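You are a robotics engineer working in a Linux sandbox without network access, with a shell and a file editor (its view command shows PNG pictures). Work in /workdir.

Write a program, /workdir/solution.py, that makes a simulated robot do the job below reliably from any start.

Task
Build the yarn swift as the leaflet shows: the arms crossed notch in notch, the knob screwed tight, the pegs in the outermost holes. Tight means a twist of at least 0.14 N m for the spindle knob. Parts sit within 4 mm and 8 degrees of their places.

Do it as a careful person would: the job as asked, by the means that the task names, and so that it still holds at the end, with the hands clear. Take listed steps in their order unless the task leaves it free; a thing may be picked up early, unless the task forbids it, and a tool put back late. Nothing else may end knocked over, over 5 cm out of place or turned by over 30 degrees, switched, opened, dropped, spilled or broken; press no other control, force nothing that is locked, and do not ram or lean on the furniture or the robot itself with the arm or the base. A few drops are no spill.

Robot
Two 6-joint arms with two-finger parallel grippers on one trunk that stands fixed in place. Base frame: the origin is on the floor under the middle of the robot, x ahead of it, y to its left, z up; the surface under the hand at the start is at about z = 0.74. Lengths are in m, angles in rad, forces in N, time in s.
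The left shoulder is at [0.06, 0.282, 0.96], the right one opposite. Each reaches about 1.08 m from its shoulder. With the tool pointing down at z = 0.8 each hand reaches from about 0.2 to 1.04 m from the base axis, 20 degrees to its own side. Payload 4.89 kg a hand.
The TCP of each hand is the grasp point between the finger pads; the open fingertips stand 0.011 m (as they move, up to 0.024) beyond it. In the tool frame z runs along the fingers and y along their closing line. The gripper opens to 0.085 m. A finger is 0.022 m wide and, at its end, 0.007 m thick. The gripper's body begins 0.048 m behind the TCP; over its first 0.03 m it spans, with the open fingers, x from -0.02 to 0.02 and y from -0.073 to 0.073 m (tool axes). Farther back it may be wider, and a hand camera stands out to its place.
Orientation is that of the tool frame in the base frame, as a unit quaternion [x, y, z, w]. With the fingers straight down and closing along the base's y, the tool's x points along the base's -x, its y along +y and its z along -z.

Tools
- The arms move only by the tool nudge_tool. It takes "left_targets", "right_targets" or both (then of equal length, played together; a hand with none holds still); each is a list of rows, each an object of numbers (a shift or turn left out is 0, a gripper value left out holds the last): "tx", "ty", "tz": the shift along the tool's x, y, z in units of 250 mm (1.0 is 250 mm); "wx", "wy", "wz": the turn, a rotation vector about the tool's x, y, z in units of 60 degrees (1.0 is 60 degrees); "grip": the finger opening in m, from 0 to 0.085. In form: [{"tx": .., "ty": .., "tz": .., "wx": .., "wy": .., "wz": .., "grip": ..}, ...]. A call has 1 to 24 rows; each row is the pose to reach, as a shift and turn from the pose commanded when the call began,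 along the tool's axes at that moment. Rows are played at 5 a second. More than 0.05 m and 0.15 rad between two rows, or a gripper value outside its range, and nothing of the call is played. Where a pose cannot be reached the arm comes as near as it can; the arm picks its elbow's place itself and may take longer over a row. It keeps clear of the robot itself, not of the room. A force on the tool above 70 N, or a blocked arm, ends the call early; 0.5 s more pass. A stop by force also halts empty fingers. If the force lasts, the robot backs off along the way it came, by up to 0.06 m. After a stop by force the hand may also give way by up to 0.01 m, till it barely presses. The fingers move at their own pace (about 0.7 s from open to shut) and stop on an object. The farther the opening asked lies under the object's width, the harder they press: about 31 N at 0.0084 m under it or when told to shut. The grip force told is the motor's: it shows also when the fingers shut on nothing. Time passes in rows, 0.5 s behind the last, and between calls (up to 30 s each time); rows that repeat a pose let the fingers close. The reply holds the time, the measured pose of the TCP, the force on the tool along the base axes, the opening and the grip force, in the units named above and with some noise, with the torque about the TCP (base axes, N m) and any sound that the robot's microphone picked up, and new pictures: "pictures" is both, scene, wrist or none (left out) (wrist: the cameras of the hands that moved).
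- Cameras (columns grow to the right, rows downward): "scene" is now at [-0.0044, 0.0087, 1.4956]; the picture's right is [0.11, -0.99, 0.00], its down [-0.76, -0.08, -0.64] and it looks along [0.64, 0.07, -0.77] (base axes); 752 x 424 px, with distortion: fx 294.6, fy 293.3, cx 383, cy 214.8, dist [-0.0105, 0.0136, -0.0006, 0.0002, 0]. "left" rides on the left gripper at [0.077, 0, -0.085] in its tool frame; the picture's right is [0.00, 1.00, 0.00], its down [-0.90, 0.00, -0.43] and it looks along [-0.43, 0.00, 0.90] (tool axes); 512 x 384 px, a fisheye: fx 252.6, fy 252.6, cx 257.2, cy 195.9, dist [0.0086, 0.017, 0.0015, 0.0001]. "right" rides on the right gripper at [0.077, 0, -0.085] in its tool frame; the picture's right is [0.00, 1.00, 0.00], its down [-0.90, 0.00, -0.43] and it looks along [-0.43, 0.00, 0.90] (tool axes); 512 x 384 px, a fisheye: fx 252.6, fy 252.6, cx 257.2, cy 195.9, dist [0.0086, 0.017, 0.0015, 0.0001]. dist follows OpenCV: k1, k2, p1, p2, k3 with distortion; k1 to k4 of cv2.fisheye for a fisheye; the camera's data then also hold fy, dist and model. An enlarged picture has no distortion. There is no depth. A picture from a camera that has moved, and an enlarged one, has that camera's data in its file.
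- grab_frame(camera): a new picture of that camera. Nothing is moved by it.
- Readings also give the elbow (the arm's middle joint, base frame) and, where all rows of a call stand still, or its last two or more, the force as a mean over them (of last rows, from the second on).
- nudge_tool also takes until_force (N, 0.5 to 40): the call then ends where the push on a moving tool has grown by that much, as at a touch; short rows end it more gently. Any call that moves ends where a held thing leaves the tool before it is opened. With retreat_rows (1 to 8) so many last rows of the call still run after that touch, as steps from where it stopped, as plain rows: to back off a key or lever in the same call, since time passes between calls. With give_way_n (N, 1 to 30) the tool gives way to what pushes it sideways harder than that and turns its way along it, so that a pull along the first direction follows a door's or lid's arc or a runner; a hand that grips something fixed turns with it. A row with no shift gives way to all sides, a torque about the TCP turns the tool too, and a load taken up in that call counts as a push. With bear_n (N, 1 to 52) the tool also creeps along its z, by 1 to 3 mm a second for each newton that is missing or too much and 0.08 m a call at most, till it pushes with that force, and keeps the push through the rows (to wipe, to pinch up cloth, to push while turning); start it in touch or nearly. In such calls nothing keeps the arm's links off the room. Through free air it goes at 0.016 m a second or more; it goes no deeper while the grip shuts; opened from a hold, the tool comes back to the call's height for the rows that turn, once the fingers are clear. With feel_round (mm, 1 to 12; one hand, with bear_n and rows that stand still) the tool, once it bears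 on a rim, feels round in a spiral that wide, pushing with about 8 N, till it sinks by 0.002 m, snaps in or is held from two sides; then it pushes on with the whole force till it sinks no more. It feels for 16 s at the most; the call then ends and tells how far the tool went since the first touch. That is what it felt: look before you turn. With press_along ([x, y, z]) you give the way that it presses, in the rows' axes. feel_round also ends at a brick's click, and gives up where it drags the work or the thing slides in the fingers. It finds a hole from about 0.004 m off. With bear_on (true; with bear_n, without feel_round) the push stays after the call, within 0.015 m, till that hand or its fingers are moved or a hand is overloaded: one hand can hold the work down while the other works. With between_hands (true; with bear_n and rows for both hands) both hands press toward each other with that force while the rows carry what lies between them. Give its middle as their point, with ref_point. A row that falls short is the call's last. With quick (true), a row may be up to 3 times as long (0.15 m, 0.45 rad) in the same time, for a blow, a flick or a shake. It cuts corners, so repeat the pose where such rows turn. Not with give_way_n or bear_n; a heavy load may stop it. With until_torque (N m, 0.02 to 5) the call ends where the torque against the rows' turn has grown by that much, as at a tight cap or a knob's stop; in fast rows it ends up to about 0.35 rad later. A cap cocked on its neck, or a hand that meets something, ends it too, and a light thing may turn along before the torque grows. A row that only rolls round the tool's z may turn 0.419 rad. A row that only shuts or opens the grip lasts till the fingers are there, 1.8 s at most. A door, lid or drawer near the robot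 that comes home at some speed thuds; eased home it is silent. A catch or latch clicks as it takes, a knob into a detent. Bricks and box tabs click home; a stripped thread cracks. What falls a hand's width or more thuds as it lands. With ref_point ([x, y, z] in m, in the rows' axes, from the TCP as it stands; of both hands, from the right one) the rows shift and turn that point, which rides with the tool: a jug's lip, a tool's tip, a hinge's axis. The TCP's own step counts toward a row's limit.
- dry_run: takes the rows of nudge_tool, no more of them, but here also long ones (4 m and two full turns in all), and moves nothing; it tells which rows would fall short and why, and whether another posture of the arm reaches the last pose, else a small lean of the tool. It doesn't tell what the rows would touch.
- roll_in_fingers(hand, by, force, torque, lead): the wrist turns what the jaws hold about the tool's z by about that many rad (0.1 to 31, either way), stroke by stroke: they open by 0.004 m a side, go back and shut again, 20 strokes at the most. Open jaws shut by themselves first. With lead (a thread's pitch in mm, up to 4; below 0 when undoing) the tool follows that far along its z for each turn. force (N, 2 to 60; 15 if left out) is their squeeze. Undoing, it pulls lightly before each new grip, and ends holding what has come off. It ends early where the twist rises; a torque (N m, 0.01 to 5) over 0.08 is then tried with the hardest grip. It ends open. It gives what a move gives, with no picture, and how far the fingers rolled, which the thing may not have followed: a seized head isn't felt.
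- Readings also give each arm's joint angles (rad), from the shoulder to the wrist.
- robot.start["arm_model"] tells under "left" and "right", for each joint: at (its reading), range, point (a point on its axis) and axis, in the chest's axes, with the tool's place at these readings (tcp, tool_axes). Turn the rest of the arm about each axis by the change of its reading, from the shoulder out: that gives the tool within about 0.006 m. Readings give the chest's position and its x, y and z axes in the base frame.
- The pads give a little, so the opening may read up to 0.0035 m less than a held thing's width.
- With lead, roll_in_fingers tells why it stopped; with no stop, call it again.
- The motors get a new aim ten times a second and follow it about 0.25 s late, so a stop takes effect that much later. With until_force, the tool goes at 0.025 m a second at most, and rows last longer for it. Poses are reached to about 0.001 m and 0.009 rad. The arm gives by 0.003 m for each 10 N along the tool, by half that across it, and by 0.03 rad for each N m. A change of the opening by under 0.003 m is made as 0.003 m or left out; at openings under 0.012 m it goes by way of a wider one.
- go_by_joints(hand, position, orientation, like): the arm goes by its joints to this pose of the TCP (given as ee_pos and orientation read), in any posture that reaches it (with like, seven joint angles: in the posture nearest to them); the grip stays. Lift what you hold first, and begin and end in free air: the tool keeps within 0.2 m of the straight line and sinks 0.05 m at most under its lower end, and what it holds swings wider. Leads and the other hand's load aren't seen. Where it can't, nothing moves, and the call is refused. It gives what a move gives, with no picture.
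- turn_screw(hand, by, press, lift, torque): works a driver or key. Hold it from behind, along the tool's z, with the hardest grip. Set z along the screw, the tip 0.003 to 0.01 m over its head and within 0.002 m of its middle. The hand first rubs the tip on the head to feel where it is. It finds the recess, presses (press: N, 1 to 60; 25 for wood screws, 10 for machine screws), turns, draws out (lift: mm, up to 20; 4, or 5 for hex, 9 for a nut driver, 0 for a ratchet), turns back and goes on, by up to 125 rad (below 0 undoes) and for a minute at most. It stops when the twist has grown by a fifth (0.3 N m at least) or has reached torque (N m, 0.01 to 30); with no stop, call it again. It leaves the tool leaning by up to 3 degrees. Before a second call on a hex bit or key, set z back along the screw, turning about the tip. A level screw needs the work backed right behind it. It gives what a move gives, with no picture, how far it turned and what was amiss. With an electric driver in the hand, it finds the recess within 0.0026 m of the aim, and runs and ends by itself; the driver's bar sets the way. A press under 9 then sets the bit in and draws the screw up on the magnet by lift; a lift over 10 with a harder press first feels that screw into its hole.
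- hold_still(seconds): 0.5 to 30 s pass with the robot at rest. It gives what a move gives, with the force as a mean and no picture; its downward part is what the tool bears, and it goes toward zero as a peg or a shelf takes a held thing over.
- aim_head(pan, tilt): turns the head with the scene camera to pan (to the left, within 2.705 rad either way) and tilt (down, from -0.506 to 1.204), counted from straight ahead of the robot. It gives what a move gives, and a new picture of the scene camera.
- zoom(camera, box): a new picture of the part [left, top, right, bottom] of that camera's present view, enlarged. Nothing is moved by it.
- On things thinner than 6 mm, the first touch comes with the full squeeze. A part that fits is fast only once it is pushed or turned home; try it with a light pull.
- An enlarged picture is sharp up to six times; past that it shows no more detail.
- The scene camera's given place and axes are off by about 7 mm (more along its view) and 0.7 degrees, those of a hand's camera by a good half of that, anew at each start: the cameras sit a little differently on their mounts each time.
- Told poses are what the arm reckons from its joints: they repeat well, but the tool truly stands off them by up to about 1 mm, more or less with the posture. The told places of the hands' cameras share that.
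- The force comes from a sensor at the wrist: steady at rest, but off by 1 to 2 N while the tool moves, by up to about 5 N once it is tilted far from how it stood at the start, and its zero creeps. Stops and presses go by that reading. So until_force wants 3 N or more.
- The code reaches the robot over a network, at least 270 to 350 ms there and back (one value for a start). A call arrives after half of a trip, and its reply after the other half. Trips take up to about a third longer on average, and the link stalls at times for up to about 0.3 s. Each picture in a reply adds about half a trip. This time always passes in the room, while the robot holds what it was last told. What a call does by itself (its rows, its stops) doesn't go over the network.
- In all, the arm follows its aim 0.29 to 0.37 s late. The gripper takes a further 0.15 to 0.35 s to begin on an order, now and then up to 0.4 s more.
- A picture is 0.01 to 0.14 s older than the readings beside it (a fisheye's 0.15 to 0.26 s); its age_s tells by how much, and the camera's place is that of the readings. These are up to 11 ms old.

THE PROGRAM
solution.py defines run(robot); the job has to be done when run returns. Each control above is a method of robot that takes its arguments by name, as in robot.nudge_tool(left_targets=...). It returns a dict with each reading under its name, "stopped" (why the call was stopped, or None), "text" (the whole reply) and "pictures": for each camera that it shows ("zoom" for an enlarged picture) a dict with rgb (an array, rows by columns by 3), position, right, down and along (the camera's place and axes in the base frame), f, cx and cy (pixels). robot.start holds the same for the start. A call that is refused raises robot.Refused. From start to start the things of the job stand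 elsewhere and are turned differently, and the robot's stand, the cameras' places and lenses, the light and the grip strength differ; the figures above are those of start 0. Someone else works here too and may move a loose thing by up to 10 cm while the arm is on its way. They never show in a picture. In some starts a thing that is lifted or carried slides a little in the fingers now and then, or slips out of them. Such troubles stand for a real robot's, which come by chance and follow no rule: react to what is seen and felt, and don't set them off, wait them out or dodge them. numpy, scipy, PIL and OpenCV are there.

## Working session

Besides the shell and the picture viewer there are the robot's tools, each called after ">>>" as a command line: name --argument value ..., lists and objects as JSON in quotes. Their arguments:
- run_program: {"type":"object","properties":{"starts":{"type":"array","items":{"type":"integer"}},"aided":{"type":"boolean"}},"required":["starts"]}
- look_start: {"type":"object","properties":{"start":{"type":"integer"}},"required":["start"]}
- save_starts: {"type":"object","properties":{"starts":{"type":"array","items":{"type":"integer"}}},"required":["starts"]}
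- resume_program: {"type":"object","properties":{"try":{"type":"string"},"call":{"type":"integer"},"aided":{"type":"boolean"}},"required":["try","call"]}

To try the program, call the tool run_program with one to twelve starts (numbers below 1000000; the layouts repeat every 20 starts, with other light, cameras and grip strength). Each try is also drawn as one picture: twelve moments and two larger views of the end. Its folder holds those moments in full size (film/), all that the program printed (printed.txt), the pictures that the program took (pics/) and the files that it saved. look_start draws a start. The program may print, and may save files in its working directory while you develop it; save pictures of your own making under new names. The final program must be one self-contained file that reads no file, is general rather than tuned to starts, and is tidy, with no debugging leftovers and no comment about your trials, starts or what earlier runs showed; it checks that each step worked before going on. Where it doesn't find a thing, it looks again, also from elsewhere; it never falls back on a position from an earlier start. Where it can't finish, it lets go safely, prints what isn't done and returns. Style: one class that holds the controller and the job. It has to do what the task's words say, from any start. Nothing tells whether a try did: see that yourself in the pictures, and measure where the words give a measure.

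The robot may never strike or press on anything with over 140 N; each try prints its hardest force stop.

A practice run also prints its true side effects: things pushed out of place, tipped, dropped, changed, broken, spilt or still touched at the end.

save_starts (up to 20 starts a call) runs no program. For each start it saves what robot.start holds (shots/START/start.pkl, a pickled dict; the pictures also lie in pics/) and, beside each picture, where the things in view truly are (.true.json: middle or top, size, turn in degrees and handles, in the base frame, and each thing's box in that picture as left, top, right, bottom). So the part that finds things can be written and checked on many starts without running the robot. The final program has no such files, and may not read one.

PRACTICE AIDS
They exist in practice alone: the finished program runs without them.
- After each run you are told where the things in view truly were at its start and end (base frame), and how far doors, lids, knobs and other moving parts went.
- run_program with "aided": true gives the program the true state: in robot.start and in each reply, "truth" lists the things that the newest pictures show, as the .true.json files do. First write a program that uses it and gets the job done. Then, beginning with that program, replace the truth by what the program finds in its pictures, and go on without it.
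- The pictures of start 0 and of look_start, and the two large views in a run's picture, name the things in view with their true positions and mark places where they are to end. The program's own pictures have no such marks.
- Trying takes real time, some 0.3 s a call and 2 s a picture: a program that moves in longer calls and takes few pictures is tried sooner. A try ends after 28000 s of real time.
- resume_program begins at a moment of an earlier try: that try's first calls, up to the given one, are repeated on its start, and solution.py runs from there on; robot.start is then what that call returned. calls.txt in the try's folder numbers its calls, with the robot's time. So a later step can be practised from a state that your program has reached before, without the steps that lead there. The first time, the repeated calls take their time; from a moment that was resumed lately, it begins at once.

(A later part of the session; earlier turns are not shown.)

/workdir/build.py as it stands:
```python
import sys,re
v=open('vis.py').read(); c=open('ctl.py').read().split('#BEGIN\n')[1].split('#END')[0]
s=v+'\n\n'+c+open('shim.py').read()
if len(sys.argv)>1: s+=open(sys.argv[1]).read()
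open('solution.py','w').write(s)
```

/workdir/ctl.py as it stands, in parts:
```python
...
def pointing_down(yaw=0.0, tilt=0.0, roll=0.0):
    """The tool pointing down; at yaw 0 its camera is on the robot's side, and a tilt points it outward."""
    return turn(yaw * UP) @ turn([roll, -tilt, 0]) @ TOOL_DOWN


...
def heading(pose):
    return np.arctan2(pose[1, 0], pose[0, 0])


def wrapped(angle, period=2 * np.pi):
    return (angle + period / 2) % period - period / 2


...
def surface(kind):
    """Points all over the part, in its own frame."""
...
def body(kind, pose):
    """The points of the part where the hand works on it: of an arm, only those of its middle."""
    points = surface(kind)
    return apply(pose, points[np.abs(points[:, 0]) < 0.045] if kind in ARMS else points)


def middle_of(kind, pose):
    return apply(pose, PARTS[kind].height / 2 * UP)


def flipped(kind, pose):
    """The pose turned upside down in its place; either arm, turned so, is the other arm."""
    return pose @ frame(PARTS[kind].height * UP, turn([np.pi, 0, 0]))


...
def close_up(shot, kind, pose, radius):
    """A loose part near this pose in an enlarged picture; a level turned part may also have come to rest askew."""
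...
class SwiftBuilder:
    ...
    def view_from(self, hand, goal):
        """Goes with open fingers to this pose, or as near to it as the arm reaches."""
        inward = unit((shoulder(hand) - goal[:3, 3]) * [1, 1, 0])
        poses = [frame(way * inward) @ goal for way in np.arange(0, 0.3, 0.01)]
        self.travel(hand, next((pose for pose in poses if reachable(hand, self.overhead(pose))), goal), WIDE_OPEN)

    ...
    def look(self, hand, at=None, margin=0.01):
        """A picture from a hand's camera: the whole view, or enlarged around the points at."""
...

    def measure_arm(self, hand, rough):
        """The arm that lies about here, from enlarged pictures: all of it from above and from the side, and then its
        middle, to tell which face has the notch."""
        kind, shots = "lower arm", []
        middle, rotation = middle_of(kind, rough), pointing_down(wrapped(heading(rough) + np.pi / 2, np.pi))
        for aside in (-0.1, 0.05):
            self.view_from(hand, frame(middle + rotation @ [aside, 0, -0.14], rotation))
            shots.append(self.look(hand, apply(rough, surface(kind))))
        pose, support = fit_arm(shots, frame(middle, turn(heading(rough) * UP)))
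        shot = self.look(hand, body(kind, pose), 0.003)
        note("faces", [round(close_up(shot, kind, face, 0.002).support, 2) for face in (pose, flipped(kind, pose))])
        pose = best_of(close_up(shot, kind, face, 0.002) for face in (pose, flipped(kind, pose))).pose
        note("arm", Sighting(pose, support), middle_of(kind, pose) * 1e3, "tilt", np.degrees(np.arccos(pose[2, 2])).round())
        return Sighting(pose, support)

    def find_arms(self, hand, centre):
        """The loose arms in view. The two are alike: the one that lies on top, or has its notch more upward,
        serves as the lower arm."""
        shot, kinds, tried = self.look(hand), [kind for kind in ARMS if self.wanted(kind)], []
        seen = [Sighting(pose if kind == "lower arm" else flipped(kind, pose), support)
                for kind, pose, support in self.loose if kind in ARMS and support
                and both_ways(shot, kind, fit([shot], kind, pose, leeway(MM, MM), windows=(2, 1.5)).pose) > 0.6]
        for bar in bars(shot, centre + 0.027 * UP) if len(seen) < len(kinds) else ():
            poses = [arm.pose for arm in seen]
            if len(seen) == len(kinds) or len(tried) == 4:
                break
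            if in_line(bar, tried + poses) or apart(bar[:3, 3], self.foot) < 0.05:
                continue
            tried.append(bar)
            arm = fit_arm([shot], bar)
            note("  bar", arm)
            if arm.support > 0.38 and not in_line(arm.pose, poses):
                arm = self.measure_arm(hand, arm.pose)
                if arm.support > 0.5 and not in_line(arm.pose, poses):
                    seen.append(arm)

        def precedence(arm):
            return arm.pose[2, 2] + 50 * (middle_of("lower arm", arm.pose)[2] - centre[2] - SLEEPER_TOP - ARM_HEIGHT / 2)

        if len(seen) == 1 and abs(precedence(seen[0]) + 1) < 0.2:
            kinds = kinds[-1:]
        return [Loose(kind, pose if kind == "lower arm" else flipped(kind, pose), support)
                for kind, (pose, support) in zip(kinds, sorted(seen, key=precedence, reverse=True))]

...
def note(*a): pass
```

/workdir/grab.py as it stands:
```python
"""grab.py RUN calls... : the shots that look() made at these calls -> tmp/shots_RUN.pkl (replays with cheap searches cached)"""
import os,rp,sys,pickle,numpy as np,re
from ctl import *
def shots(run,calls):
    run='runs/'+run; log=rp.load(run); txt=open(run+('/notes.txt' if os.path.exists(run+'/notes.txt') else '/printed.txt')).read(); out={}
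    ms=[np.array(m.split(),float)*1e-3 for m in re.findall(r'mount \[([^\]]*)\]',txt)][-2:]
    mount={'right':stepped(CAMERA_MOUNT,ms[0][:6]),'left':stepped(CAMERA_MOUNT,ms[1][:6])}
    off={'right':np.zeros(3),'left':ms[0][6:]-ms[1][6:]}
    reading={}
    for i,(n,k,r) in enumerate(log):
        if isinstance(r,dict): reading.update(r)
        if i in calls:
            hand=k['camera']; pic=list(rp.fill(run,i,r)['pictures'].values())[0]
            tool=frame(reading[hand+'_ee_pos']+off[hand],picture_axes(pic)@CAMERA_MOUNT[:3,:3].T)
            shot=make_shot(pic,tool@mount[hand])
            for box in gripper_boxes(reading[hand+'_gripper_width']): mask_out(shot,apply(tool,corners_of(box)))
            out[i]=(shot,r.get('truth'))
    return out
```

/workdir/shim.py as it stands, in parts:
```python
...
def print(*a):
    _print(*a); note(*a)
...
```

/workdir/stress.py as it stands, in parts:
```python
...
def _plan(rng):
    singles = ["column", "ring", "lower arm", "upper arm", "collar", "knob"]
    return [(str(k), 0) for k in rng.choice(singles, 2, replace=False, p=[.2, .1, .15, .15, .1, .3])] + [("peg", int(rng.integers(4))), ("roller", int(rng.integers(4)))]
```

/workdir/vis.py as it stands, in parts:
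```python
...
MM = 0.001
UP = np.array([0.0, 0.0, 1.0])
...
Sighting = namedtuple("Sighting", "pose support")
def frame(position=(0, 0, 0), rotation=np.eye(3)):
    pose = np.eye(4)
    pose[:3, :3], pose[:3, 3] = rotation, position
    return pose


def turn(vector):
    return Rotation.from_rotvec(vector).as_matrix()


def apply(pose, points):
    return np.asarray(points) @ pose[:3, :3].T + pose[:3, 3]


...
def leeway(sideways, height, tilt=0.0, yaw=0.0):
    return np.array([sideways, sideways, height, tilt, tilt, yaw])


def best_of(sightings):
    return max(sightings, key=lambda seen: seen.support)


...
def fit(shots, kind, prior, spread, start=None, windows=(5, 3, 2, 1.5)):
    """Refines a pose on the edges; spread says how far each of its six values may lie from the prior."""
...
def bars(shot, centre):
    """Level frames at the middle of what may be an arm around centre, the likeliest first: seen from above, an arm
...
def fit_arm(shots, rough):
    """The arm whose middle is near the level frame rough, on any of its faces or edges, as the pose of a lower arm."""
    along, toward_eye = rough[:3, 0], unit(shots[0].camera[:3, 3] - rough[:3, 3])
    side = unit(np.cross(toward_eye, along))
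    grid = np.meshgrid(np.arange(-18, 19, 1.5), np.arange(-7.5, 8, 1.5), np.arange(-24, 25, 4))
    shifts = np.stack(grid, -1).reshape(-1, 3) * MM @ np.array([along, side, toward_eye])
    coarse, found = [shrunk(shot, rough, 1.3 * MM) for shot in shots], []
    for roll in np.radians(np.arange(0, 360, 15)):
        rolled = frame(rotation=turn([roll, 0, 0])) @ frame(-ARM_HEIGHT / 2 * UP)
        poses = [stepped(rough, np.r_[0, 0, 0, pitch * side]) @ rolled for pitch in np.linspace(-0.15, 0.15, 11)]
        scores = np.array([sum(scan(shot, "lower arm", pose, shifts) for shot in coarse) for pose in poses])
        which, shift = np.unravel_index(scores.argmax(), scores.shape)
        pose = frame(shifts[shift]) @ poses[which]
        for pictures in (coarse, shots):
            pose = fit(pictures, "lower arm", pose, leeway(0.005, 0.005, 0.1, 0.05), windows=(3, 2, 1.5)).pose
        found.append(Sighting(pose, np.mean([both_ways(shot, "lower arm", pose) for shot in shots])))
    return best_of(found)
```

```bash
cd /workdir && python3 - <<'E'
s=open('ctl.py').read()
def rep(a,b):
    global s
    assert s.count(a)==1,(s.count(a),a)
    s=s.replace(a,b)
a=s.index('    def measure_arm('); b=s.index('    def find_arms(')
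s=s[:a]+'''    def measure_arm(self, hand, bar, rough):
        """The arm that lies about here, from enlarged pictures: all of it from above and from the side, and then its
        middle, to tell which face has the notch."""
        kind, shots = "lower arm", []
        middle, rotation = middle_of(kind, rough), pointing_down(wrapped(heading(bar) + np.pi / 2, np.pi))
        for aside in (-0.1, 0.05):
            self.view_from(hand, frame(middle + rotation @ [aside, 0, -0.14], rotation))
            shots.append(self.look(hand, apply(rough, surface(kind))))
        whole = best_of(fit_arm(shots, start) for start in (bar, frame(middle, turn(heading(rough) * UP))))
        shot = self.look(hand, body(kind, whole.pose), 0.003)
        pose, support = best_of(close_up(shot, kind, face, 0.002) for face in (whole.pose, flipped(kind, whole.pose)))
        note("faces", [round(close_up(shot, kind, face, 0.002).support, 2) for face in (whole.pose, flipped(kind, whole.pose))])
        note("arm", whole, Sighting(pose, support), middle_of(kind, pose) * 1e3, "tilt", np.degrees(np.arccos(pose[2, 2])).round())
        return Sighting(pose, (whole.support + support) / 2)

'''+s[b:]
rep("arm = self.measure_arm(hand, arm.pose)","arm = self.measure_arm(hand, bar, arm.pose)")
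rep("fit([shot], kind, pose, leeway(MM, MM), windows=(2, 1.5)).pose) > 0.6]","fit([shot], kind, pose, leeway(MM, MM), windows=(3, 2, 1.5)).pose) > 0.5]")
open('ctl.py','w').write(s)
s=open('vis.py').read()
rep("np.arange(-7.5, 8, 1.5)","np.arange(-12, 13, 1.5)")
open('vis.py','w').write(s)
E
cat > t33.py <<'E'
import grab,time,dbg,re,pickle
from ctl import *
np.set_printoptions(precision=1,suppress=True,linewidth=200)
S={k:v[0] for k,v in grab.shots('020_start28',[115,118,122,123,126,128,129]).items()}
k='lower arm'
B=bars(S[115],np.array([0.5578,0.035,0.74+0.027]))
for b in B[:5]:
    a=fit_arm([S[115]],b); print(b[:3,3]*1e3,np.degrees(heading(b)),round(a.support,2),middle_of(k,a.pose)*1e3,np.degrees(np.arccos(a.pose[2,2])))
for calls,x,r in (((118,122,123),0.558,frame((0.5672,0.0337,0.7488),turn(np.radians(91)*UP))),((126,128,129),0.608,frame((0.6038,0.0503,0.7644),turn(np.radians(88.5)*UP)))):
    b=[b for b in B if abs(b[0,3]-x)<0.02][0]
    for st in (b,r):
        t=time.time(); a=fit_arm([S[c] for c in calls[:2]],st)
        print(calls,round(a.support,2),middle_of(k,a.pose)*1e3,np.degrees(np.arccos(a.pose[2,2])),[round(close_up(S[calls[2]],k,f,0.002).support,2) for f in (a.pose,flipped(k,a.pose))],time.time()-t)
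E
python3 t33.py
```

```text
[556.3  35.  767. ] 91.0 0.75 [567.3  33.7 744.6] 103.1758140233131
[556.3  34.9 767. ] 92.0 0.79 [555.7  34.3 743.4] 81.96824374387054
[556.3  32.  767. ] 89.99999999999999 0.68 [555.6  34.2 743.6] 81.95260991501392
[557.9  33.5 767. ] 92.99999999999999 0.83 [555.   33.5 748. ] 82.05618443380443
[607.3  36.7 767. ] 92.0 0.69 [609.4  36.6 760.1] 162.0207197607434
(118, 122, 123) 0.75 [556.6  35.3 762.5] 1.3533412668670615 [0.83, 0.49] 4.35585355758667
(118, 122, 123) 0.75 [556.6  35.3 762.5] 1.3507336293292005 [0.83, 0.49] 4.460487365722656
(126, 128, 129) 0.62 [606.   37.  763.2] 174.36112879067122 [0.83, 0.45] 4.450275897979736
(126, 128, 129) 0.4 [612.   35.3 751.8] 176.29128394986807 [0.71, 0.38] 4.3461127281188965
```

```bash
cd /workdir && cp runs/020_start20/solution.py tmp/solution_020.py && sed -i 's/\[:4\]$/[:7]/' stress.py && sed -i 's/p=\[.2, .1, .15, .15, .1, .3\]/p=[.1, .15, .15, .15, .2, .25]/' stress.py && python3 build.py stress.py && python3 -c "import solution"
```

```text
(no output)
```

>>> run_program --starts '[0,5,7,9,11,13,14,16,17,18]' --aided true

```text
start 0: the program ran to its end; ended at 1087 s after 331 calls; force stops 0; side effects: none; picture: runs/021_start0/film.png
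truly, at the start (base frame, m): swift foot middle [0.66, 0.088, 0.797], turned -90.0 degrees; spindle column middle [0.521, 0.422, 0.767], turned -101.0 degrees; thrust ring middle [0.541, 0.52, 0.749], turned -101.0 degrees; nylon collar middle [0.537, -0.332, 0.749], turned -180.0 degrees; swift arm middle [0.459, 0.085, 0.762], turned -87.0 degrees; swift arm middle [0.509, 0.088, 0.762], turned -87.0 degrees; swift peg middle [0.628, 0.498, 0.791], turned -101.0 degrees; yarn roller middle [0.707, 0.482, 0.772], turned -101.0 degrees; swift peg middle [0.611, 0.41, 0.791], turned -101.0 degrees; yarn roller middle [0.689, 0.394, 0.772], turned -101.0 degrees; swift peg middle [0.593, -0.216, 0.791], turned -87.0 degrees; yarn roller middle [0.724, -0.249, 0.772], turned 9.0 degrees; swift peg middle [0.598, -0.306, 0.791], turned -87.0 degrees; yarn roller middle [0.641, -0.287, 0.772], turned -86.0 degrees; spindle knob middle [0.526, -0.272, 0.757], turned -40.0 degrees; spindle parts tray middle [0.619, 0.454, 0.751], turned -101.0 degrees
truly, at the end (base frame, m): swift foot middle [0.66, 0.088, 0.797], turned -90.0 degrees; spindle column middle [0.66, 0.088, 0.784], turned -120.0 degrees; thrust ring middle [0.661, 0.088, 0.811], turned -130.0 degrees; nylon collar middle [0.66, 0.088, 0.837], turned -113.0 degrees; swift arm middle [0.66, 0.088, 0.824], turned -90.0 degrees; swift arm middle [0.66, 0.088, 0.824], turned 1.0 degrees; swift peg middle [0.826, 0.089, 0.861], turned -116.0 degrees; yarn roller middle [0.707, 0.482, 0.772], turned -101.0 degrees; swift peg middle [0.495, 0.086, 0.861], turned -128.0 degrees; yarn roller middle [0.689, 0.394, 0.772], turned -101.0 degrees; swift peg middle [0.679, -0.023, 0.749], turned -123.0 degrees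; yarn roller middle [0.724, -0.249, 0.772], turned 9.0 degrees; swift peg middle [0.66, -0.078, 0.861], turned -68.0 degrees; yarn roller middle [0.641, -0.287, 0.772], turned -86.0 degrees; spindle knob middle [0.66, 0.088, 0.854], turned -9.0 degrees; spindle parts tray middle [0.619, 0.454, 0.751], turned -101.0 degrees
Trouble with the ring: the ring is not where it was
Trouble with the ring: the ring has left the fingers
Trouble with the collar: the collar has left the fingers
Trouble with the peg: the peg has left the fingers
Stopped: no loose peg is to be seen. Not done: pegs, rollers.
real 1789 cpu 341

start 5: the program ran to its end; ended at 1116 s after 421 calls; force stops 0; side effects: none; picture: runs/021_start5/film.png
truly, at the start (base frame, m): swift foot middle [0.61, -0.062, 0.797], turned -90.0 degrees; spindle column middle [0.48, 0.246, 0.767], turned -87.0 degrees; thrust ring middle [0.476, 0.346, 0.749], turned -87.0 degrees; nylon collar middle [0.426, -0.386, 0.749], turned -31.0 degrees; swift arm middle [0.421, -0.058, 0.762], turned -90.0 degrees; swift arm middle [0.471, -0.058, 0.762], turned -90.0 degrees; swift peg middle [0.566, 0.345, 0.791], turned -87.0 degrees; yarn roller middle [0.646, 0.349, 0.772], turned -87.0 degrees; swift peg middle [0.57, 0.255, 0.791], turned -87.0 degrees; yarn roller middle [0.65, 0.259, 0.772], turned -87.0 degrees; swift peg middle [0.55, -0.347, 0.791], turned -90.0 degrees; yarn roller middle [0.679, -0.397, 0.772], turned -14.0 degrees; swift peg middle [0.55, -0.437, 0.791], turned -90.0 degrees; yarn roller middle [0.6, -0.382, 0.772], turned 164.0 degrees; spindle knob middle [0.667, -0.468, 0.757], turned -159.0 degrees; swift peg tray middle [0.55, -0.392, 0.751], turned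 -90.0 degrees
truly, at the end (base frame, m): swift foot middle [0.61, -0.062, 0.797], turned -90.0 degrees; spindle column middle [0.61, -0.062, 0.784], turned -118.0 degrees; thrust ring middle [0.61, -0.062, 0.811], turned -118.0 degrees; nylon collar middle [0.61, -0.062, 0.837], turned -98.0 degrees; swift arm middle [0.61, -0.062, 0.824], turned -90.0 degrees; swift arm middle [0.61, -0.062, 0.824], turned 0.0 degrees; swift peg middle [0.61, 0.103, 0.861], turned -160.0 degrees; yarn roller middle [0.444, -0.062, 0.866], turned -125.0 degrees; swift peg middle [0.444, -0.062, 0.861], turned -126.0 degrees; yarn roller middle [0.61, 0.103, 0.866], turned -105.0 degrees; swift peg middle [0.775, -0.061, 0.861], turned -73.0 degrees; yarn roller middle [0.61, -0.227, 0.866], turned -15.0 degrees; swift peg middle [0.61, -0.228, 0.861], turned -84.0 degrees; yarn roller middle [0.774, -0.062, 0.866], turned 24.0 degrees; spindle knob middle [0.61, -0.062, 0.854], turned -171.0 degrees; spindle parts tray middle [0.568, 0.3, 0.751], turned -87.0 degrees
Trouble with the upper arm: the upper arm has left the fingers
Trouble with the collar: the collar has left the fingers
Trouble with the peg: the peg has left the fingers
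Trouble with the roller: the roller has left the fingers
Trouble with the roller: the fingers met something beside the roller
The swift is built.
real 1507 cpu 135

start 7: the program ran to its end; ended at 1182 s after 434 calls; force stops 0; side effects: none; picture: runs/021_start7/film.png
truly, at the start (base frame, m): swift foot middle [0.61, -0.112, 0.797], turned -90.0 degrees; spindle column middle [0.459, 0.181, 0.767], turned -87.0 degrees; thrust ring middle [0.453, 0.281, 0.749], turned -87.0 degrees; nylon collar middle [0.505, -0.516, 0.749], turned 70.0 degrees; swift arm middle [0.42, -0.111, 0.762], turned -92.0 degrees; swift arm middle [0.47, -0.112, 0.762], turned -92.0 degrees; swift peg middle [0.543, 0.281, 0.791], turned -87.0 degrees; yarn roller middle [0.623, 0.286, 0.772], turned -87.0 degrees; swift peg middle [0.548, 0.191, 0.791], turned -87.0 degrees; yarn roller middle [0.628, 0.196, 0.772], turned -87.0 degrees; swift peg middle [0.543, -0.409, 0.791], turned -87.0 degrees; yarn roller middle [0.465, -0.438, 0.772], turned -106.0 degrees; swift peg middle [0.547, -0.499, 0.791], turned -87.0 degrees; yarn roller middle [0.44, -0.385, 0.772], turned 13.0 degrees; spindle knob middle [0.452, -0.553, 0.757], turned 107.0 degrees; swift peg tray middle [0.545, -0.454, 0.751], turned -87.0 degrees
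truly, at the end (base frame, m): swift foot middle [0.61, -0.112, 0.797], turned -90.0 degrees; spindle column middle [0.61, -0.112, 0.784], turned -121.0 degrees; thrust ring middle [0.611, -0.112, 0.811], turned -118.0 degrees; nylon collar middle [0.61, -0.112, 0.837], turned 85.0 degrees; swift arm middle [0.61, -0.112, 0.824], turned -90.0 degrees; swift arm middle [0.61, -0.112, 0.824], turned 0.0 degrees; swift peg middle [0.609, 0.053, 0.861], turned 95.0 degrees; yarn roller middle [0.446, -0.114, 0.866], turned -120.0 degrees; swift peg middle [0.445, -0.113, 0.861], turned -129.0 degrees; yarn roller middle [0.61, 0.053, 0.866], turned -154.0 degrees; swift peg middle [0.775, -0.111, 0.861], turned -73.0 degrees; yarn roller middle [0.61, -0.277, 0.866], turned -95.0 degrees; swift peg middle [0.61, -0.277, 0.861], turned -87.0 degrees; yarn roller middle [0.775, -0.111, 0.866], turned 35.0 degrees; spindle knob middle [0.61, -0.112, 0.854], turned -148.0 degrees; spindle parts tray middle [0.546, 0.236, 0.751], turned -87.0 degrees
Trouble with the ring: the ring has left the fingers
Trouble with the upper arm: the upper arm has left the fingers
Trouble with the peg: the peg has left the fingers
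Trouble with the roller: the roller has left the fingers
The swift is built.
real 1622 cpu 126

start 9: the program ran to its end; ended at 511 s after 215 calls; force stops 0; side effects: sw arm0 on the floor; picture: runs/021_start9/film.png
truly, at the start (base frame, m): swift foot middle [0.76, -0.012, 0.797], turned -90.0 degrees; spindle column middle [0.625, 0.307, 0.767], turned -88.0 degrees; thrust ring middle [0.621, 0.407, 0.749], turned -88.0 degrees; nylon collar middle [0.645, -0.329, 0.749], turned 148.0 degrees; swift arm middle [0.561, -0.009, 0.762], turned -93.0 degrees; swift arm middle [0.611, -0.012, 0.762], turned -93.0 degrees; swift peg middle [0.712, 0.405, 0.791], turned -88.0 degrees; yarn roller middle [0.791, 0.408, 0.772], turned -88.0 degrees; swift peg middle [0.715, 0.316, 0.791], turned -88.0 degrees; yarn roller middle [0.795, 0.319, 0.772], turned -88.0 degrees; swift peg middle [0.7, -0.297, 0.791], turned -90.0 degrees; yarn roller middle [0.762, -0.433, 0.772], turned 76.0 degrees; swift peg middle [0.7, -0.387, 0.791], turned -90.0 degrees; yarn roller middle [0.805, -0.371, 0.772], turned 74.0 degrees; spindle knob middle [0.574, -0.328, 0.757], turned 68.0 degrees; swift arm tray middle [0.586, -0.01, 0.746], turned -93.0 degrees
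truly, at the end (base frame, m): swift foot middle [0.76, -0.012, 0.797], turned -90.0 degrees; spindle column middle [0.76, -0.012, 0.784], turned -110.0 degrees; thrust ring middle [0.76, -0.012, 0.811], turned -110.0 degrees; nylon collar middle [0.645, -0.329, 0.749], turned 148.0 degrees; swift arm middle [0.258, 0.148, 0.013], turned -68.0 degrees; swift arm middle [0.611, -0.012, 0.762], turned -93.0 degrees; swift peg middle [0.712, 0.405, 0.791], turned -88.0 degrees; yarn roller middle [0.791, 0.408, 0.772], turned -88.0 degrees; swift peg middle [0.715, 0.316, 0.791], turned -88.0 degrees; yarn roller middle [0.795, 0.318, 0.772], turned -88.0 degrees; swift peg middle [0.7, -0.297, 0.791], turned -90.0 degrees; yarn roller middle [0.762, -0.433, 0.772], turned 76.0 degrees; swift peg middle [0.7, -0.387, 0.791], turned -90.0 degrees; yarn roller middle [0.805, -0.371, 0.772], turned 74.0 degrees; spindle knob middle [0.574, -0.328, 0.757], turned 68.0 degrees; spindle parts tray middle [0.713, 0.36, 0.751], turned -88.0 degrees
Trouble with the lower arm: the lower arm has left the fingers
Stopped: no loose lower arm is to be seen. Not done: lower arm, upper arm, collar, knob, tightening the knob, pegs, rollers.
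real 659 cpu 200

start 11: the program ran to its end; ended at 1243 s after 361 calls; force stops 0; side effects: none; picture: runs/021_start11/film.png
truly, at the start (base frame, m): swift foot middle [0.61, 0.088, 0.797], turned -90.0 degrees; spindle column middle [0.488, 0.392, 0.767], turned -79.0 degrees; thrust ring middle [0.469, 0.49, 0.749], turned -79.0 degrees; nylon collar middle [0.632, -0.335, 0.749], turned -32.0 degrees; swift arm middle [0.41, 0.088, 0.762], turned -90.0 degrees; swift arm middle [0.46, 0.088, 0.762], turned -90.0 degrees; swift peg middle [0.558, 0.502, 0.791], turned -79.0 degrees; yarn roller middle [0.636, 0.518, 0.772], turned -79.0 degrees; swift peg middle [0.576, 0.414, 0.791], turned -79.0 degrees; yarn roller middle [0.654, 0.43, 0.772], turned -79.0 degrees; swift peg middle [0.55, -0.197, 0.791], turned -90.0 degrees; yarn roller middle [0.676, -0.219, 0.772], turned 71.0 degrees; swift peg middle [0.55, -0.287, 0.791], turned -90.0 degrees; yarn roller middle [0.607, -0.265, 0.772], turned 61.0 degrees; spindle knob middle [0.44, -0.254, 0.757], turned -15.0 degrees; swift peg tray middle [0.55, -0.242, 0.751], turned -90.0 degrees
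truly, at the end (base frame, m): swift foot middle [0.61, 0.088, 0.797], turned -90.0 degrees; spindle column middle [0.61, 0.088, 0.784], turned -98.0 degrees; thrust ring middle [0.61, 0.089, 0.811], turned -88.0 degrees; nylon collar middle [0.609, 0.088, 0.837], turned 93.0 degrees; swift arm middle [0.61, 0.087, 0.824], turned -89.0 degrees; swift arm middle [0.61, 0.088, 0.824], turned 1.0 degrees; swift peg middle [0.775, 0.089, 0.861], turned -93.0 degrees; yarn roller middle [0.636, 0.518, 0.772], turned -79.0 degrees; swift peg middle [0.538, 0.181, 0.748], turned 72.0 degrees; yarn roller middle [0.654, 0.43, 0.772], turned -79.0 degrees; swift peg middle [0.445, 0.086, 0.861], turned -49.0 degrees; yarn roller middle [0.676, -0.219, 0.772], turned 71.0 degrees; swift peg middle [0.612, -0.077, 0.861], turned -71.0 degrees; yarn roller middle [0.607, -0.265, 0.772], turned 61.0 degrees; spindle knob middle [0.61, 0.088, 0.854], turned -73.0 degrees; spindle parts tray middle [0.567, 0.458, 0.751], turned -79.0 degrees
Trouble with the ring: the ring has left the fingers
Trouble with the knob: the knob has left the fingers
Trouble with the peg: the peg has left the fingers
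Trouble with the peg: the fingers did not shut on the peg
Stopped: no loose peg is to be seen. Not done: pegs, rollers.
real 1941 cpu 461

start 13: the program ran to its end; ended at 1212 s after 460 calls; force stops 0; side effects: none; picture: runs/021_start13/film.png
truly, at the start (base frame, m): swift foot middle [0.66, -0.062, 0.797], turned -90.0 degrees; spindle column middle [0.523, 0.242, 0.767], turned -94.0 degrees; thrust ring middle [0.529, 0.342, 0.749], turned -94.0 degrees; nylon collar middle [0.47, -0.399, 0.749], turned -173.0 degrees; swift arm middle [0.45, -0.069, 0.762], turned -89.0 degrees; swift arm middle [0.5, -0.068, 0.762], turned -89.0 degrees; swift peg middle [0.619, 0.331, 0.791], turned -94.0 degrees; yarn roller middle [0.699, 0.326, 0.772], turned -94.0 degrees; swift peg middle [0.613, 0.241, 0.791], turned -94.0 degrees; yarn roller middle [0.693, 0.236, 0.772], turned -94.0 degrees; swift peg middle [0.582, -0.356, 0.791], turned -87.0 degrees; yarn roller middle [0.525, -0.335, 0.772], turned 170.0 degrees; swift peg middle [0.586, -0.446, 0.791], turned -87.0 degrees; yarn roller middle [0.471, -0.309, 0.772], turned -61.0 degrees; spindle knob middle [0.641, -0.394, 0.757], turned -13.0 degrees; spindle parts tray middle [0.616, 0.286, 0.751], turned -94.0 degrees
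truly, at the end (base frame, m): swift foot middle [0.66, -0.062, 0.797], turned -90.0 degrees; spindle column middle [0.66, -0.062, 0.784], turned -123.0 degrees; thrust ring middle [0.661, -0.062, 0.811], turned -129.0 degrees; nylon collar middle [0.66, -0.062, 0.837], turned -2.0 degrees; swift arm middle [0.659, -0.062, 0.824], turned 91.0 degrees; swift arm middle [0.66, -0.062, 0.824], turned -179.0 degrees; swift peg middle [0.495, -0.064, 0.861], turned -132.0 degrees; yarn roller middle [0.658, 0.102, 0.866], turned 117.0 degrees; swift peg middle [0.658, 0.103, 0.861], turned -4.0 degrees; yarn roller middle [0.496, -0.063, 0.866], turned -137.0 degrees; swift peg middle [0.825, -0.061, 0.861], turned -71.0 degrees; yarn roller middle [0.661, -0.227, 0.866], turned 174.0 degrees; swift peg middle [0.661, -0.227, 0.861], turned -82.0 degrees; yarn roller middle [0.824, -0.061, 0.866], turned -52.0 degrees; spindle knob middle [0.66, -0.062, 0.854], turned 15.0 degrees; spindle parts tray middle [0.616, 0.286, 0.751], turned -94.0 degrees
Trouble with the lower arm: the lower arm has left the fingers
Trouble with the lower arm: the fingers met something beside the lower arm
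Trouble with the collar: the collar has left the fingers
Trouble with the peg: the peg has left the fingers
Trouble with the peg: the fingers met something beside the peg
Trouble with the roller: the roller has left the fingers
The swift is built.
real 1659 cpu 169

start 14: the program ran to its end; ended at 1111 s after 332 calls; force stops 0; side effects: none; picture: runs/021_start14/film.png
truly, at the start (base frame, m): swift foot middle [0.61, 0.088, 0.797], turned -90.0 degrees; spindle column middle [0.465, 0.395, 0.767], turned -89.0 degrees; thrust ring middle [0.462, 0.495, 0.749], turned -89.0 degrees; nylon collar middle [0.475, -0.161, 0.749], turned -104.0 degrees; swift arm middle [0.41, 0.088, 0.762], turned -90.0 degrees; swift arm middle [0.46, 0.088, 0.762], turned -90.0 degrees; swift peg middle [0.552, 0.492, 0.791], turned -89.0 degrees; yarn roller middle [0.632, 0.494, 0.772], turned -89.0 degrees; swift peg middle [0.555, 0.402, 0.791], turned -89.0 degrees; yarn roller middle [0.635, 0.404, 0.772], turned -89.0 degrees; swift peg middle [0.55, -0.197, 0.791], turned -90.0 degrees; yarn roller middle [0.448, -0.278, 0.772], turned -161.0 degrees; swift peg middle [0.55, -0.287, 0.791], turned -90.0 degrees; yarn roller middle [0.68, -0.294, 0.772], turned 171.0 degrees; spindle knob middle [0.466, -0.337, 0.757], turned -141.0 degrees; spindle parts tray middle [0.554, 0.447, 0.751], turned -89.0 degrees
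truly, at the end (base frame, m): swift foot middle [0.61, 0.088, 0.797], turned -90.0 degrees; spindle column middle [0.61, 0.088, 0.784], turned -108.0 degrees; thrust ring middle [0.611, 0.088, 0.811], turned -108.0 degrees; nylon collar middle [0.61, 0.088, 0.837], turned -129.0 degrees; swift arm middle [0.61, 0.088, 0.824], turned -90.0 degrees; swift arm middle [0.61, 0.088, 0.824], turned 0.0 degrees; swift peg middle [0.717, 0.511, 0.756], turned -33.0 degrees; yarn roller middle [0.632, 0.494, 0.772], turned -89.0 degrees; swift peg middle [0.776, 0.089, 0.861], turned -103.0 degrees; yarn roller middle [0.635, 0.404, 0.772], turned -89.0 degrees; swift peg middle [0.445, 0.087, 0.861], turned -50.0 degrees; yarn roller middle [0.448, -0.278, 0.772], turned -161.0 degrees; swift peg middle [0.61, -0.078, 0.861], turned -71.0 degrees; yarn roller middle [0.68, -0.294, 0.772], turned 171.0 degrees; spindle knob middle [0.61, 0.088, 0.854], turned 154.0 degrees; spindle parts tray middle [0.554, 0.447, 0.751], turned -89.0 degrees
Trouble with the collar: the collar is not where it was
Trouble with the collar: the collar has left the fingers
Trouble with the knob: the knob has left the fingers
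Trouble with the peg: the peg has left the fingers
Stopped: no loose peg is to be seen. Not done: pegs, rollers.
real 1762 cpu 328

start 16: the program ran to its end; ended at 1183 s after 365 calls; force stops 0; side effects: none; picture: runs/021_start16/film.png
truly, at the start (base frame, m): 
truly, at the end (base frame, m): swift foot middle [0.642, 0.037, 0.797], turned -91.0 degrees; spindle column middle [0.641, 0.037, 0.784], turned -119.0 degrees; thrust ring middle [0.642, 0.037, 0.811], turned -126.0 degrees; nylon collar middle [0.642, 0.038, 0.837], turned -63.0 degrees; swift arm middle [0.642, 0.037, 0.824], turned -91.0 degrees; swift arm middle [0.642, 0.037, 0.824], turned -1.0 degrees; swift peg middle [0.807, 0.035, 0.861], turned -117.0 degrees; yarn roller middle [0.702, 0.425, 0.772], turned -98.0 degrees; swift peg middle [0.477, 0.038, 0.861], turned -137.0 degrees; yarn roller middle [0.689, 0.336, 0.772], turned -98.0 degrees; swift peg middle [0.64, -0.128, 0.861], turned -75.0 degrees; yarn roller middle [0.525, -0.23, 0.772], turned -84.0 degrees; swift peg middle [0.587, -0.284, 0.769], turned 99.0 degrees; yarn roller middle [0.488, -0.254, 0.772], turned 162.0 degrees; spindle knob middle [0.642, 0.037, 0.854], turned 17.0 degrees; spindle parts tray middle [0.616, 0.391, 0.751], turned -98.0 degrees
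Trouble with the column: the column is not where it was
Trouble with the lower arm: the lower arm has left the fingers
Trouble with the lower arm: the lower arm has left the fingers
Trouble with the collar: the collar has left the fingers
Trouble with the peg: the peg has left the fingers
Stopped: no loose peg is to be seen. Not done: pegs, rollers.
real 1889 cpu 378

start 17: the program ran to its end; ended at 1036 s after 407 calls; force stops 0; side effects: none; picture: runs/021_start17/film.png
truly, at the start (base frame, m): swift foot middle [0.71, -0.012, 0.797], turned -90.0 degrees; spindle column middle [0.594, 0.297, 0.767], turned -84.0 degrees; thrust ring middle [0.583, 0.396, 0.749], turned -84.0 degrees; nylon collar middle [0.557, -0.335, 0.749], turned 85.0 degrees; swift arm middle [0.51, -0.012, 0.762], turned -90.0 degrees; swift arm middle [0.56, -0.012, 0.762], turned -90.0 degrees; swift peg middle [0.673, 0.401, 0.791], turned -84.0 degrees; yarn roller middle [0.753, 0.41, 0.772], turned -84.0 degrees; swift peg middle [0.683, 0.312, 0.791], turned -84.0 degrees; yarn roller middle [0.763, 0.321, 0.772], turned -84.0 degrees; swift peg middle [0.651, -0.326, 0.791], turned -91.0 degrees; yarn roller middle [0.741, -0.351, 0.772], turned 36.0 degrees; swift peg middle [0.649, -0.416, 0.791], turned -91.0 degrees; yarn roller middle [0.64, -0.273, 0.772], turned -129.0 degrees; spindle knob middle [0.713, -0.426, 0.757], turned 80.0 degrees; swift arm tray middle [0.535, -0.012, 0.746], turned -90.0 degrees
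truly, at the end (base frame, m): swift foot middle [0.71, -0.012, 0.797], turned -90.0 degrees; spindle column middle [0.71, -0.013, 0.784], turned -107.0 degrees; thrust ring middle [0.71, -0.012, 0.811], turned -107.0 degrees; nylon collar middle [0.71, -0.012, 0.837], turned 135.0 degrees; swift arm middle [0.71, -0.012, 0.824], turned -90.0 degrees; swift arm middle [0.71, -0.012, 0.824], turned 0.0 degrees; swift peg middle [0.545, -0.013, 0.861], turned -113.0 degrees; yarn roller middle [0.709, 0.152, 0.866], turned -95.0 degrees; swift peg middle [0.709, 0.153, 0.861], turned -94.0 degrees; yarn roller middle [0.545, -0.014, 0.866], turned -113.0 degrees; swift peg middle [0.71, -0.177, 0.861], turned -81.0 degrees; yarn roller middle [0.711, -0.177, 0.866], turned -80.0 degrees; swift peg middle [0.875, -0.012, 0.861], turned -84.0 degrees; yarn roller middle [0.875, -0.012, 0.866], turned -111.0 degrees; spindle knob middle [0.71, -0.012, 0.854], turned 171.0 degrees; spindle parts tray middle [0.678, 0.356, 0.751], turned -84.0 degrees
Trouble with the collar: the collar has left the fingers
Trouble with the knob: the knob has left the fingers
Trouble with the peg: the peg has left the fingers
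Trouble with the roller: the roller has left the fingers
The swift is built.
real 1441 cpu 80

start 18: the program ran to its end; ended at 1068 s after 404 calls; force stops 0; side effects: none; picture: runs/021_start18/film.png
truly, at the start (base frame, m): 
truly, at the end (base frame, m): swift foot middle [0.61, -0.112, 0.797], turned -90.0 degrees; spindle column middle [0.61, -0.112, 0.784], turned -110.0 degrees; thrust ring middle [0.611, -0.112, 0.811], turned -110.0 degrees; nylon collar middle [0.61, -0.112, 0.837], turned 84.0 degrees; swift arm middle [0.61, -0.112, 0.824], turned -90.0 degrees; swift arm middle [0.61, -0.112, 0.824], turned -1.0 degrees; swift peg middle [0.445, -0.111, 0.861], turned -118.0 degrees; yarn roller middle [0.611, 0.052, 0.866], turned -154.0 degrees; swift peg middle [0.611, 0.053, 0.861], turned -63.0 degrees; yarn roller middle [0.445, -0.111, 0.866], turned -111.0 degrees; swift peg middle [0.775, -0.114, 0.861], turned -63.0 degrees; yarn roller middle [0.775, -0.114, 0.866], turned -9.0 degrees; swift peg middle [0.608, -0.278, 0.861], turned -88.0 degrees; yarn roller middle [0.608, -0.277, 0.866], turned -139.0 degrees; spindle knob middle [0.61, -0.112, 0.854], turned 62.0 degrees; spindle parts tray middle [0.558, 0.261, 0.751], turned -76.0 degrees
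Trouble with the collar: the collar has left the fingers
Trouble with the knob: the knob has left the fingers
Trouble with the peg: the peg has left the fingers
Trouble with the roller: the roller has left the fingers
The swift is built.
real 1452 cpu 109
```

```bash
cd /workdir && for s in 0 11 14 16; do echo "== $s"; grep -A60 "DROP peg" runs/021_start$s/notes.txt | grep -vE "rival|checked|TROUBLE" | cut -c1-185 | head -16; done; grep -nE "mount|foot <|heard|resync|DROP|Trouble" runs/021_start16/notes.txt | cut -c1-170
```

```text
== 0
#253 DROP peg 0.4545684004274475 [ 548.07  -77.75 1000.98]
#254 TEXT nudge_tool heard: thud
#255 Trouble with the peg: the peg has left the fingers
#257 foot <[659.22  87.63 739.77] ax [0. 0.] h -0.0 s 0.40>
#257 cross <[659.85  87.36 814.77] ax [ 0. -0.] h 0.3 s 0.85>
#260   toppled peg <[709.46 -56.16 756.07] ax [-758.13  648.68] h -130.6 s 0.43> <[714.72 -48.01 749.76] ax [-803.03  591.29] h -126.4 s 0.30> [679.39 -22.   746.49]
#261   toppled peg <[420.07  11.35 755.24] ax [992.71  81.02] h 94.7 s 0.42> <[418.63  14.17 745.79] ax [991.72  82.09] h 94.6 s 0.40> [462.26  17.78 741.45]
#262   toppled peg <[555.47  19.04 755.26] ax [-995.93  -33.72] h -88.1 s 0.40> <[554.17  21.04 747.88] ax [-987.92  -11.15] h -89.6 s 0.37> [510.7   20.55 741.08]
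#267 grasp peg yaw 0.0 tilt 0.0 [12.  0.] [True, True] 12.0
#270 pick peg <[610.11 409.62 746.89] ax [-0.  0.] h -0.0 s 0.89> [-0.2  -0.06  0.24]
#273 gripped 0.0115 [0.6, -0.2, 0.7] [-0.01 -0.2   0.08  2.   -6.   -4.  ]
#277 in hand peg <[504.48  83.88 851.51] ax [-2.35 -1.92] h -23.2 s 0.72> change [ 0.43  0.09 -1.07 -0.4  -0.56  0.  ] open 0.0115
#277 target arm end <[495.51  86.93 832.8 ] ax [ 0. -0.] h -179.6 s 0.85> [ 0.71 -0.26  0.01]
#279 inserted -3.172193709716109 [0.1, -0.3, 0.1] [495.22  86.72 898.9 ]
#282 sits peg <[495.78  86.74 817.  ] ax [-0.68  0.28] h -179.6 s 0.76> [ 0.98 -0.19  0.21]
#284 grasp peg yaw 0.0 tilt 0.0 [12.  0.] [True, True] 12.0
== 11
#296 DROP peg 0.22221493703724393 [ 583.37  378.24 1001.05]
#297 TEXT nudge_tool heard: thud
#298 Trouble with the peg: the peg has left the fingers
#300 foot <[609.31  86.97 739.86] ax [0. 0.] h -0.0 s 0.37>
#300 cross <[609.52  86.75 815.37] ax [ 0. -0.] h 0.5 s 0.73>
#307   toppled peg <[494.34 193.94 755.04] ax [ 935.72 -342.98] h 69.9 s 0.49> <[493.34 196.6  762.65] ax [ 875.32 -392.75] h 65.8 s 0.41> [531.86 179.32 750.24]
#308   toppled peg <[501.53 159.52 755.39] ax [-999.73   -5.5 ] h -89.7 s 0.41> <[504.17 161.07 757.69] ax [-999.41    5.81] h -90.3 s 0.33> [460.2  161.33 759.18]
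#309   toppled peg <[545.59 193.33 751.1 ] ax [-329.16 -915.18] h -19.8 s 0.36> <[547.74 191.18 745.23] ax [-323.91 -907.25] h -19.7 s 0.29> [533.48 151.26 757.04]
#312   toppled peg <[817.72 157.37 746.41] ax [-494.89   -8.23] h -86.9 s 0.35> <[810.8  155.19 750.24] ax [-300.36   48.4 ] h -91.4 s 0.20> [797.59 157.32 792.15]
#315   toppled peg <[494.96 189.28 750.58] ax [ 874.36 -438.84] h 63.4 s 0.51> <[494.79 193.21 751.61] ax [ 934.11 -351.03] h 69.3 s 0.57> [535.89 177.76 748.75]
#316   toppled peg <[498.66 153.18 778.31] ax [-944.24   43.49] h -92.4 s 0.35> <[495.37 152.68 769.87] ax [-928.31   84.88] h -95.8 s 0.13> [454.52 156.42 753.94]
#316 grasp peg yaw -21.0 tilt 0.0 [8. 5.] [True, True] 12.0
#319 pick peg <[495.6  193.04 748.46] ax [ 934.69 -353.55] h 69.2 s 0.74> [ 0.81 -0.17 -3.15]
#321 touched 5.737880961043773
#323 gripped 0.0 [-1.2, 0.1, 7.2] [ 0.28  0.12 -9.33 -4.69 -5.56 -5.75]
#324 Trouble with the peg: the fingers did not shut on the peg
== 14
#288 DROP peg 0.11302771083216559 [ 577.5   446.96 1001.29]
#289 TEXT nudge_tool heard: thud
#290 Trouble with the peg: the peg has left the fingers
#292 foot <[609.07  87.3  739.43] ax [0. 0.] h -0.0 s 0.43>
#292 cross <[610.05  87.22 814.74] ax [-0. -0.] h 0.4 s 0.86>
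#294 grasp peg yaw 0.0 tilt 0.0 [12.  0.] [True, True] 12.0
#297 pick peg <[554.54 402.45 746.42] ax [0. 0.] h -0.0 s 0.80> [-0.47  0.14  1.32]
#300 gripped 0.012 [0.4, -0.3, -0.1] [-0.49  0.23  0.09 -2.   -6.    0.  ]
#304 in hand peg <[784.38  85.93 852.48] ax [-6.24  0.97] h -15.4 s 0.72> change [ 0.4   0.04 -0.34  0.02 -0.19  0.  ] open 0.012
#304 target arm end <[774.97  89.17 832.48] ax [-0.  0.] h 0.6 s 0.89> [ 0.31 -0.04  0.03]
#306 inserted -2.7784755918393023 [0.4, -1.3, 1.0] [775.03  88.87 898.22]
#309 sits peg <[775.86  88.65 815.99] ax [-0.31  1.4 ] h 0.4 s 0.80> [ 1.19 -0.52 -0.47]
#313   toppled peg <[688.06 495.78 745.71] ax [388.92 278.99] h 122.3 s 0.39> <[690.66 496.54 740.47] ax [359.73 269.2 ] h 122.3 s 0.27> [706.49 508.39 779.78]
#320   toppled peg <[595.43 349.39 755.69] ax [  15.62 -997.  ] h 0.9 s 0.37> <[595.47 349.14 755.64] ax [  22.83 -993.98] h 1.3 s -0.03> [596.47 305.41 750.92]
#321   toppled peg <[510.69 160.09 755.2 ] ax [-997.53  -22.37] h -88.7 s 0.35> <[503.73 157.99 748.54] ax [-999.25   14.58] h -90.8 s 0.42> [459.76 158.63 750.12]
#329   toppled peg <[371.71  14.44 777.18] ax [949.53   3.36] h 90.2 s 0.35> <[367.77  13.15 760.65] ax [983.99  67.67] h 94.1 s 0.22> [411.07  16.12 753.4 ]
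== 16
#285 DROP peg 0.0 [ 600.89 -337.65  940.42]
#287 Trouble with the peg: the peg has left the fingers
#289 foot <[642.13  36.86 740.19] ax [0. 0.] h -0.0 s 0.36>
#289 cross <[642.92  35.89 815.01] ax [ 0. -0.] h -0.7 s 0.86>
#291 grasp peg yaw 0.0 tilt 0.0 [12.  0.] [True, True] 12.0
#294 pick peg <[ 600.82 -247.37  747.03] ax [0. 0.] h 0.0 s 0.78> [-0.63 -0.66  1.5 ]
#297 gripped 0.0122 [-0.2, -0.3, 0.0] [-0.08 -0.33 -0.17 -2.    2.   -0.  ]
#301 in hand peg <[ 650.04 -125.18  853.11] ax [-3.67 -0.29] h 14.6 s 0.62> change [ 0.14 -0.04 -0.12 -0.44 -0.    0.  ] open 0.0122
#301 target arm end <[ 641.94 -129.04  833.2 ] ax [-0. -0.] h -90.5 s 0.85> [ 1.22 -1.05 -0.  ]
#303 inserted -2.8849070015898315 [-0.6, -0.3, 0.3] [ 641.7 -129.6  898.9]
#305 sits peg <[ 641.72 -128.23  817.  ] ax [-1.03  0.35] h -90.3 s 0.69> [-0.22 -0.23 -0.19]
#311 grasp peg yaw 0.0 tilt 0.0 [12.  0.] [True, True] 12.0
#314 pick peg <[610.99 346.69 747.5 ] ax [-0.  0.] h 0.0 s 0.82> [-0.78  0.15  1.01]
#317 gripped 0.0115 [0.2, 0.3, 0.1] [-0.32  0.55 -0.23 -0.    4.   -0.  ]
#321 in hand peg <[487.34  32.92 852.66] ax [-1.75 -3.56] h -28.9 s 0.50> change [ 0.8   0.32 -0.74 -0.24 -0.13  0.  ] open 0.0115
#321 target arm end <[478.36  37.43 833.18] ax [-0. -0.] h 179.6 s 0.93> [ 0.65 -0.34 -0.01]
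2:#16 mount [  5.92  -1.81  -3.32  -2.03  -4.77   4.77 642.71  37.   740.2 ] [0.09 0.3  0.1  0.21 0.23 0.23 0.26]
3:#31 mount [  4.68  -2.91   5.23   3.37   4.15  -2.25 641.59  37.16 739.97] [0.13 0.16 0.08 0.13 0.11 0.24 0.12]
45:#71 Trouble with the column: the column is not where it was
47:#74 foot <[642.01  36.46 740.17] ax [0. 0.] h -0.0 s 0.82>
77:#123 DROP lower arm 0.2604380419025617 [506.6   60.5  895.02]
78:#125 Trouble with the lower arm: the lower arm has left the fingers
80:#127 foot <[642.35  36.39 740.17] ax [0. 0.] h -0.0 s 0.76>
92:#143 resync [ 0.24 -0.24  0.27 -1.86 -1.12 -0.35] [507.62  -6.26 898.92]
93:#143 Trouble with the lower arm: the lower arm has left the fingers
96:#145 foot <[642.1   36.54 740.16] ax [0. 0.] h -0.0 s 0.75>
134:#213 DROP collar 0.0 [ 539.61 -391.48  874.9 ]
135:#214 TEXT nudge_tool heard: thud
136:#215 Trouble with the collar: the collar has left the fingers
139:#218 foot <[642.    36.95 740.18] ax [ 0. -0.] h -0.0 s 0.43>
183:#276 foot <[641.92  36.85 740.19] ax [0. 0.] h -0.0 s 0.35>
188:#285 DROP peg 0.0 [ 600.89 -337.65  940.42]
189:#287 Trouble with the peg: the peg has left the fingers
192:#289 foot <[642.13  36.86 740.19] ax [0. 0.] h -0.0 s 0.36>
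```

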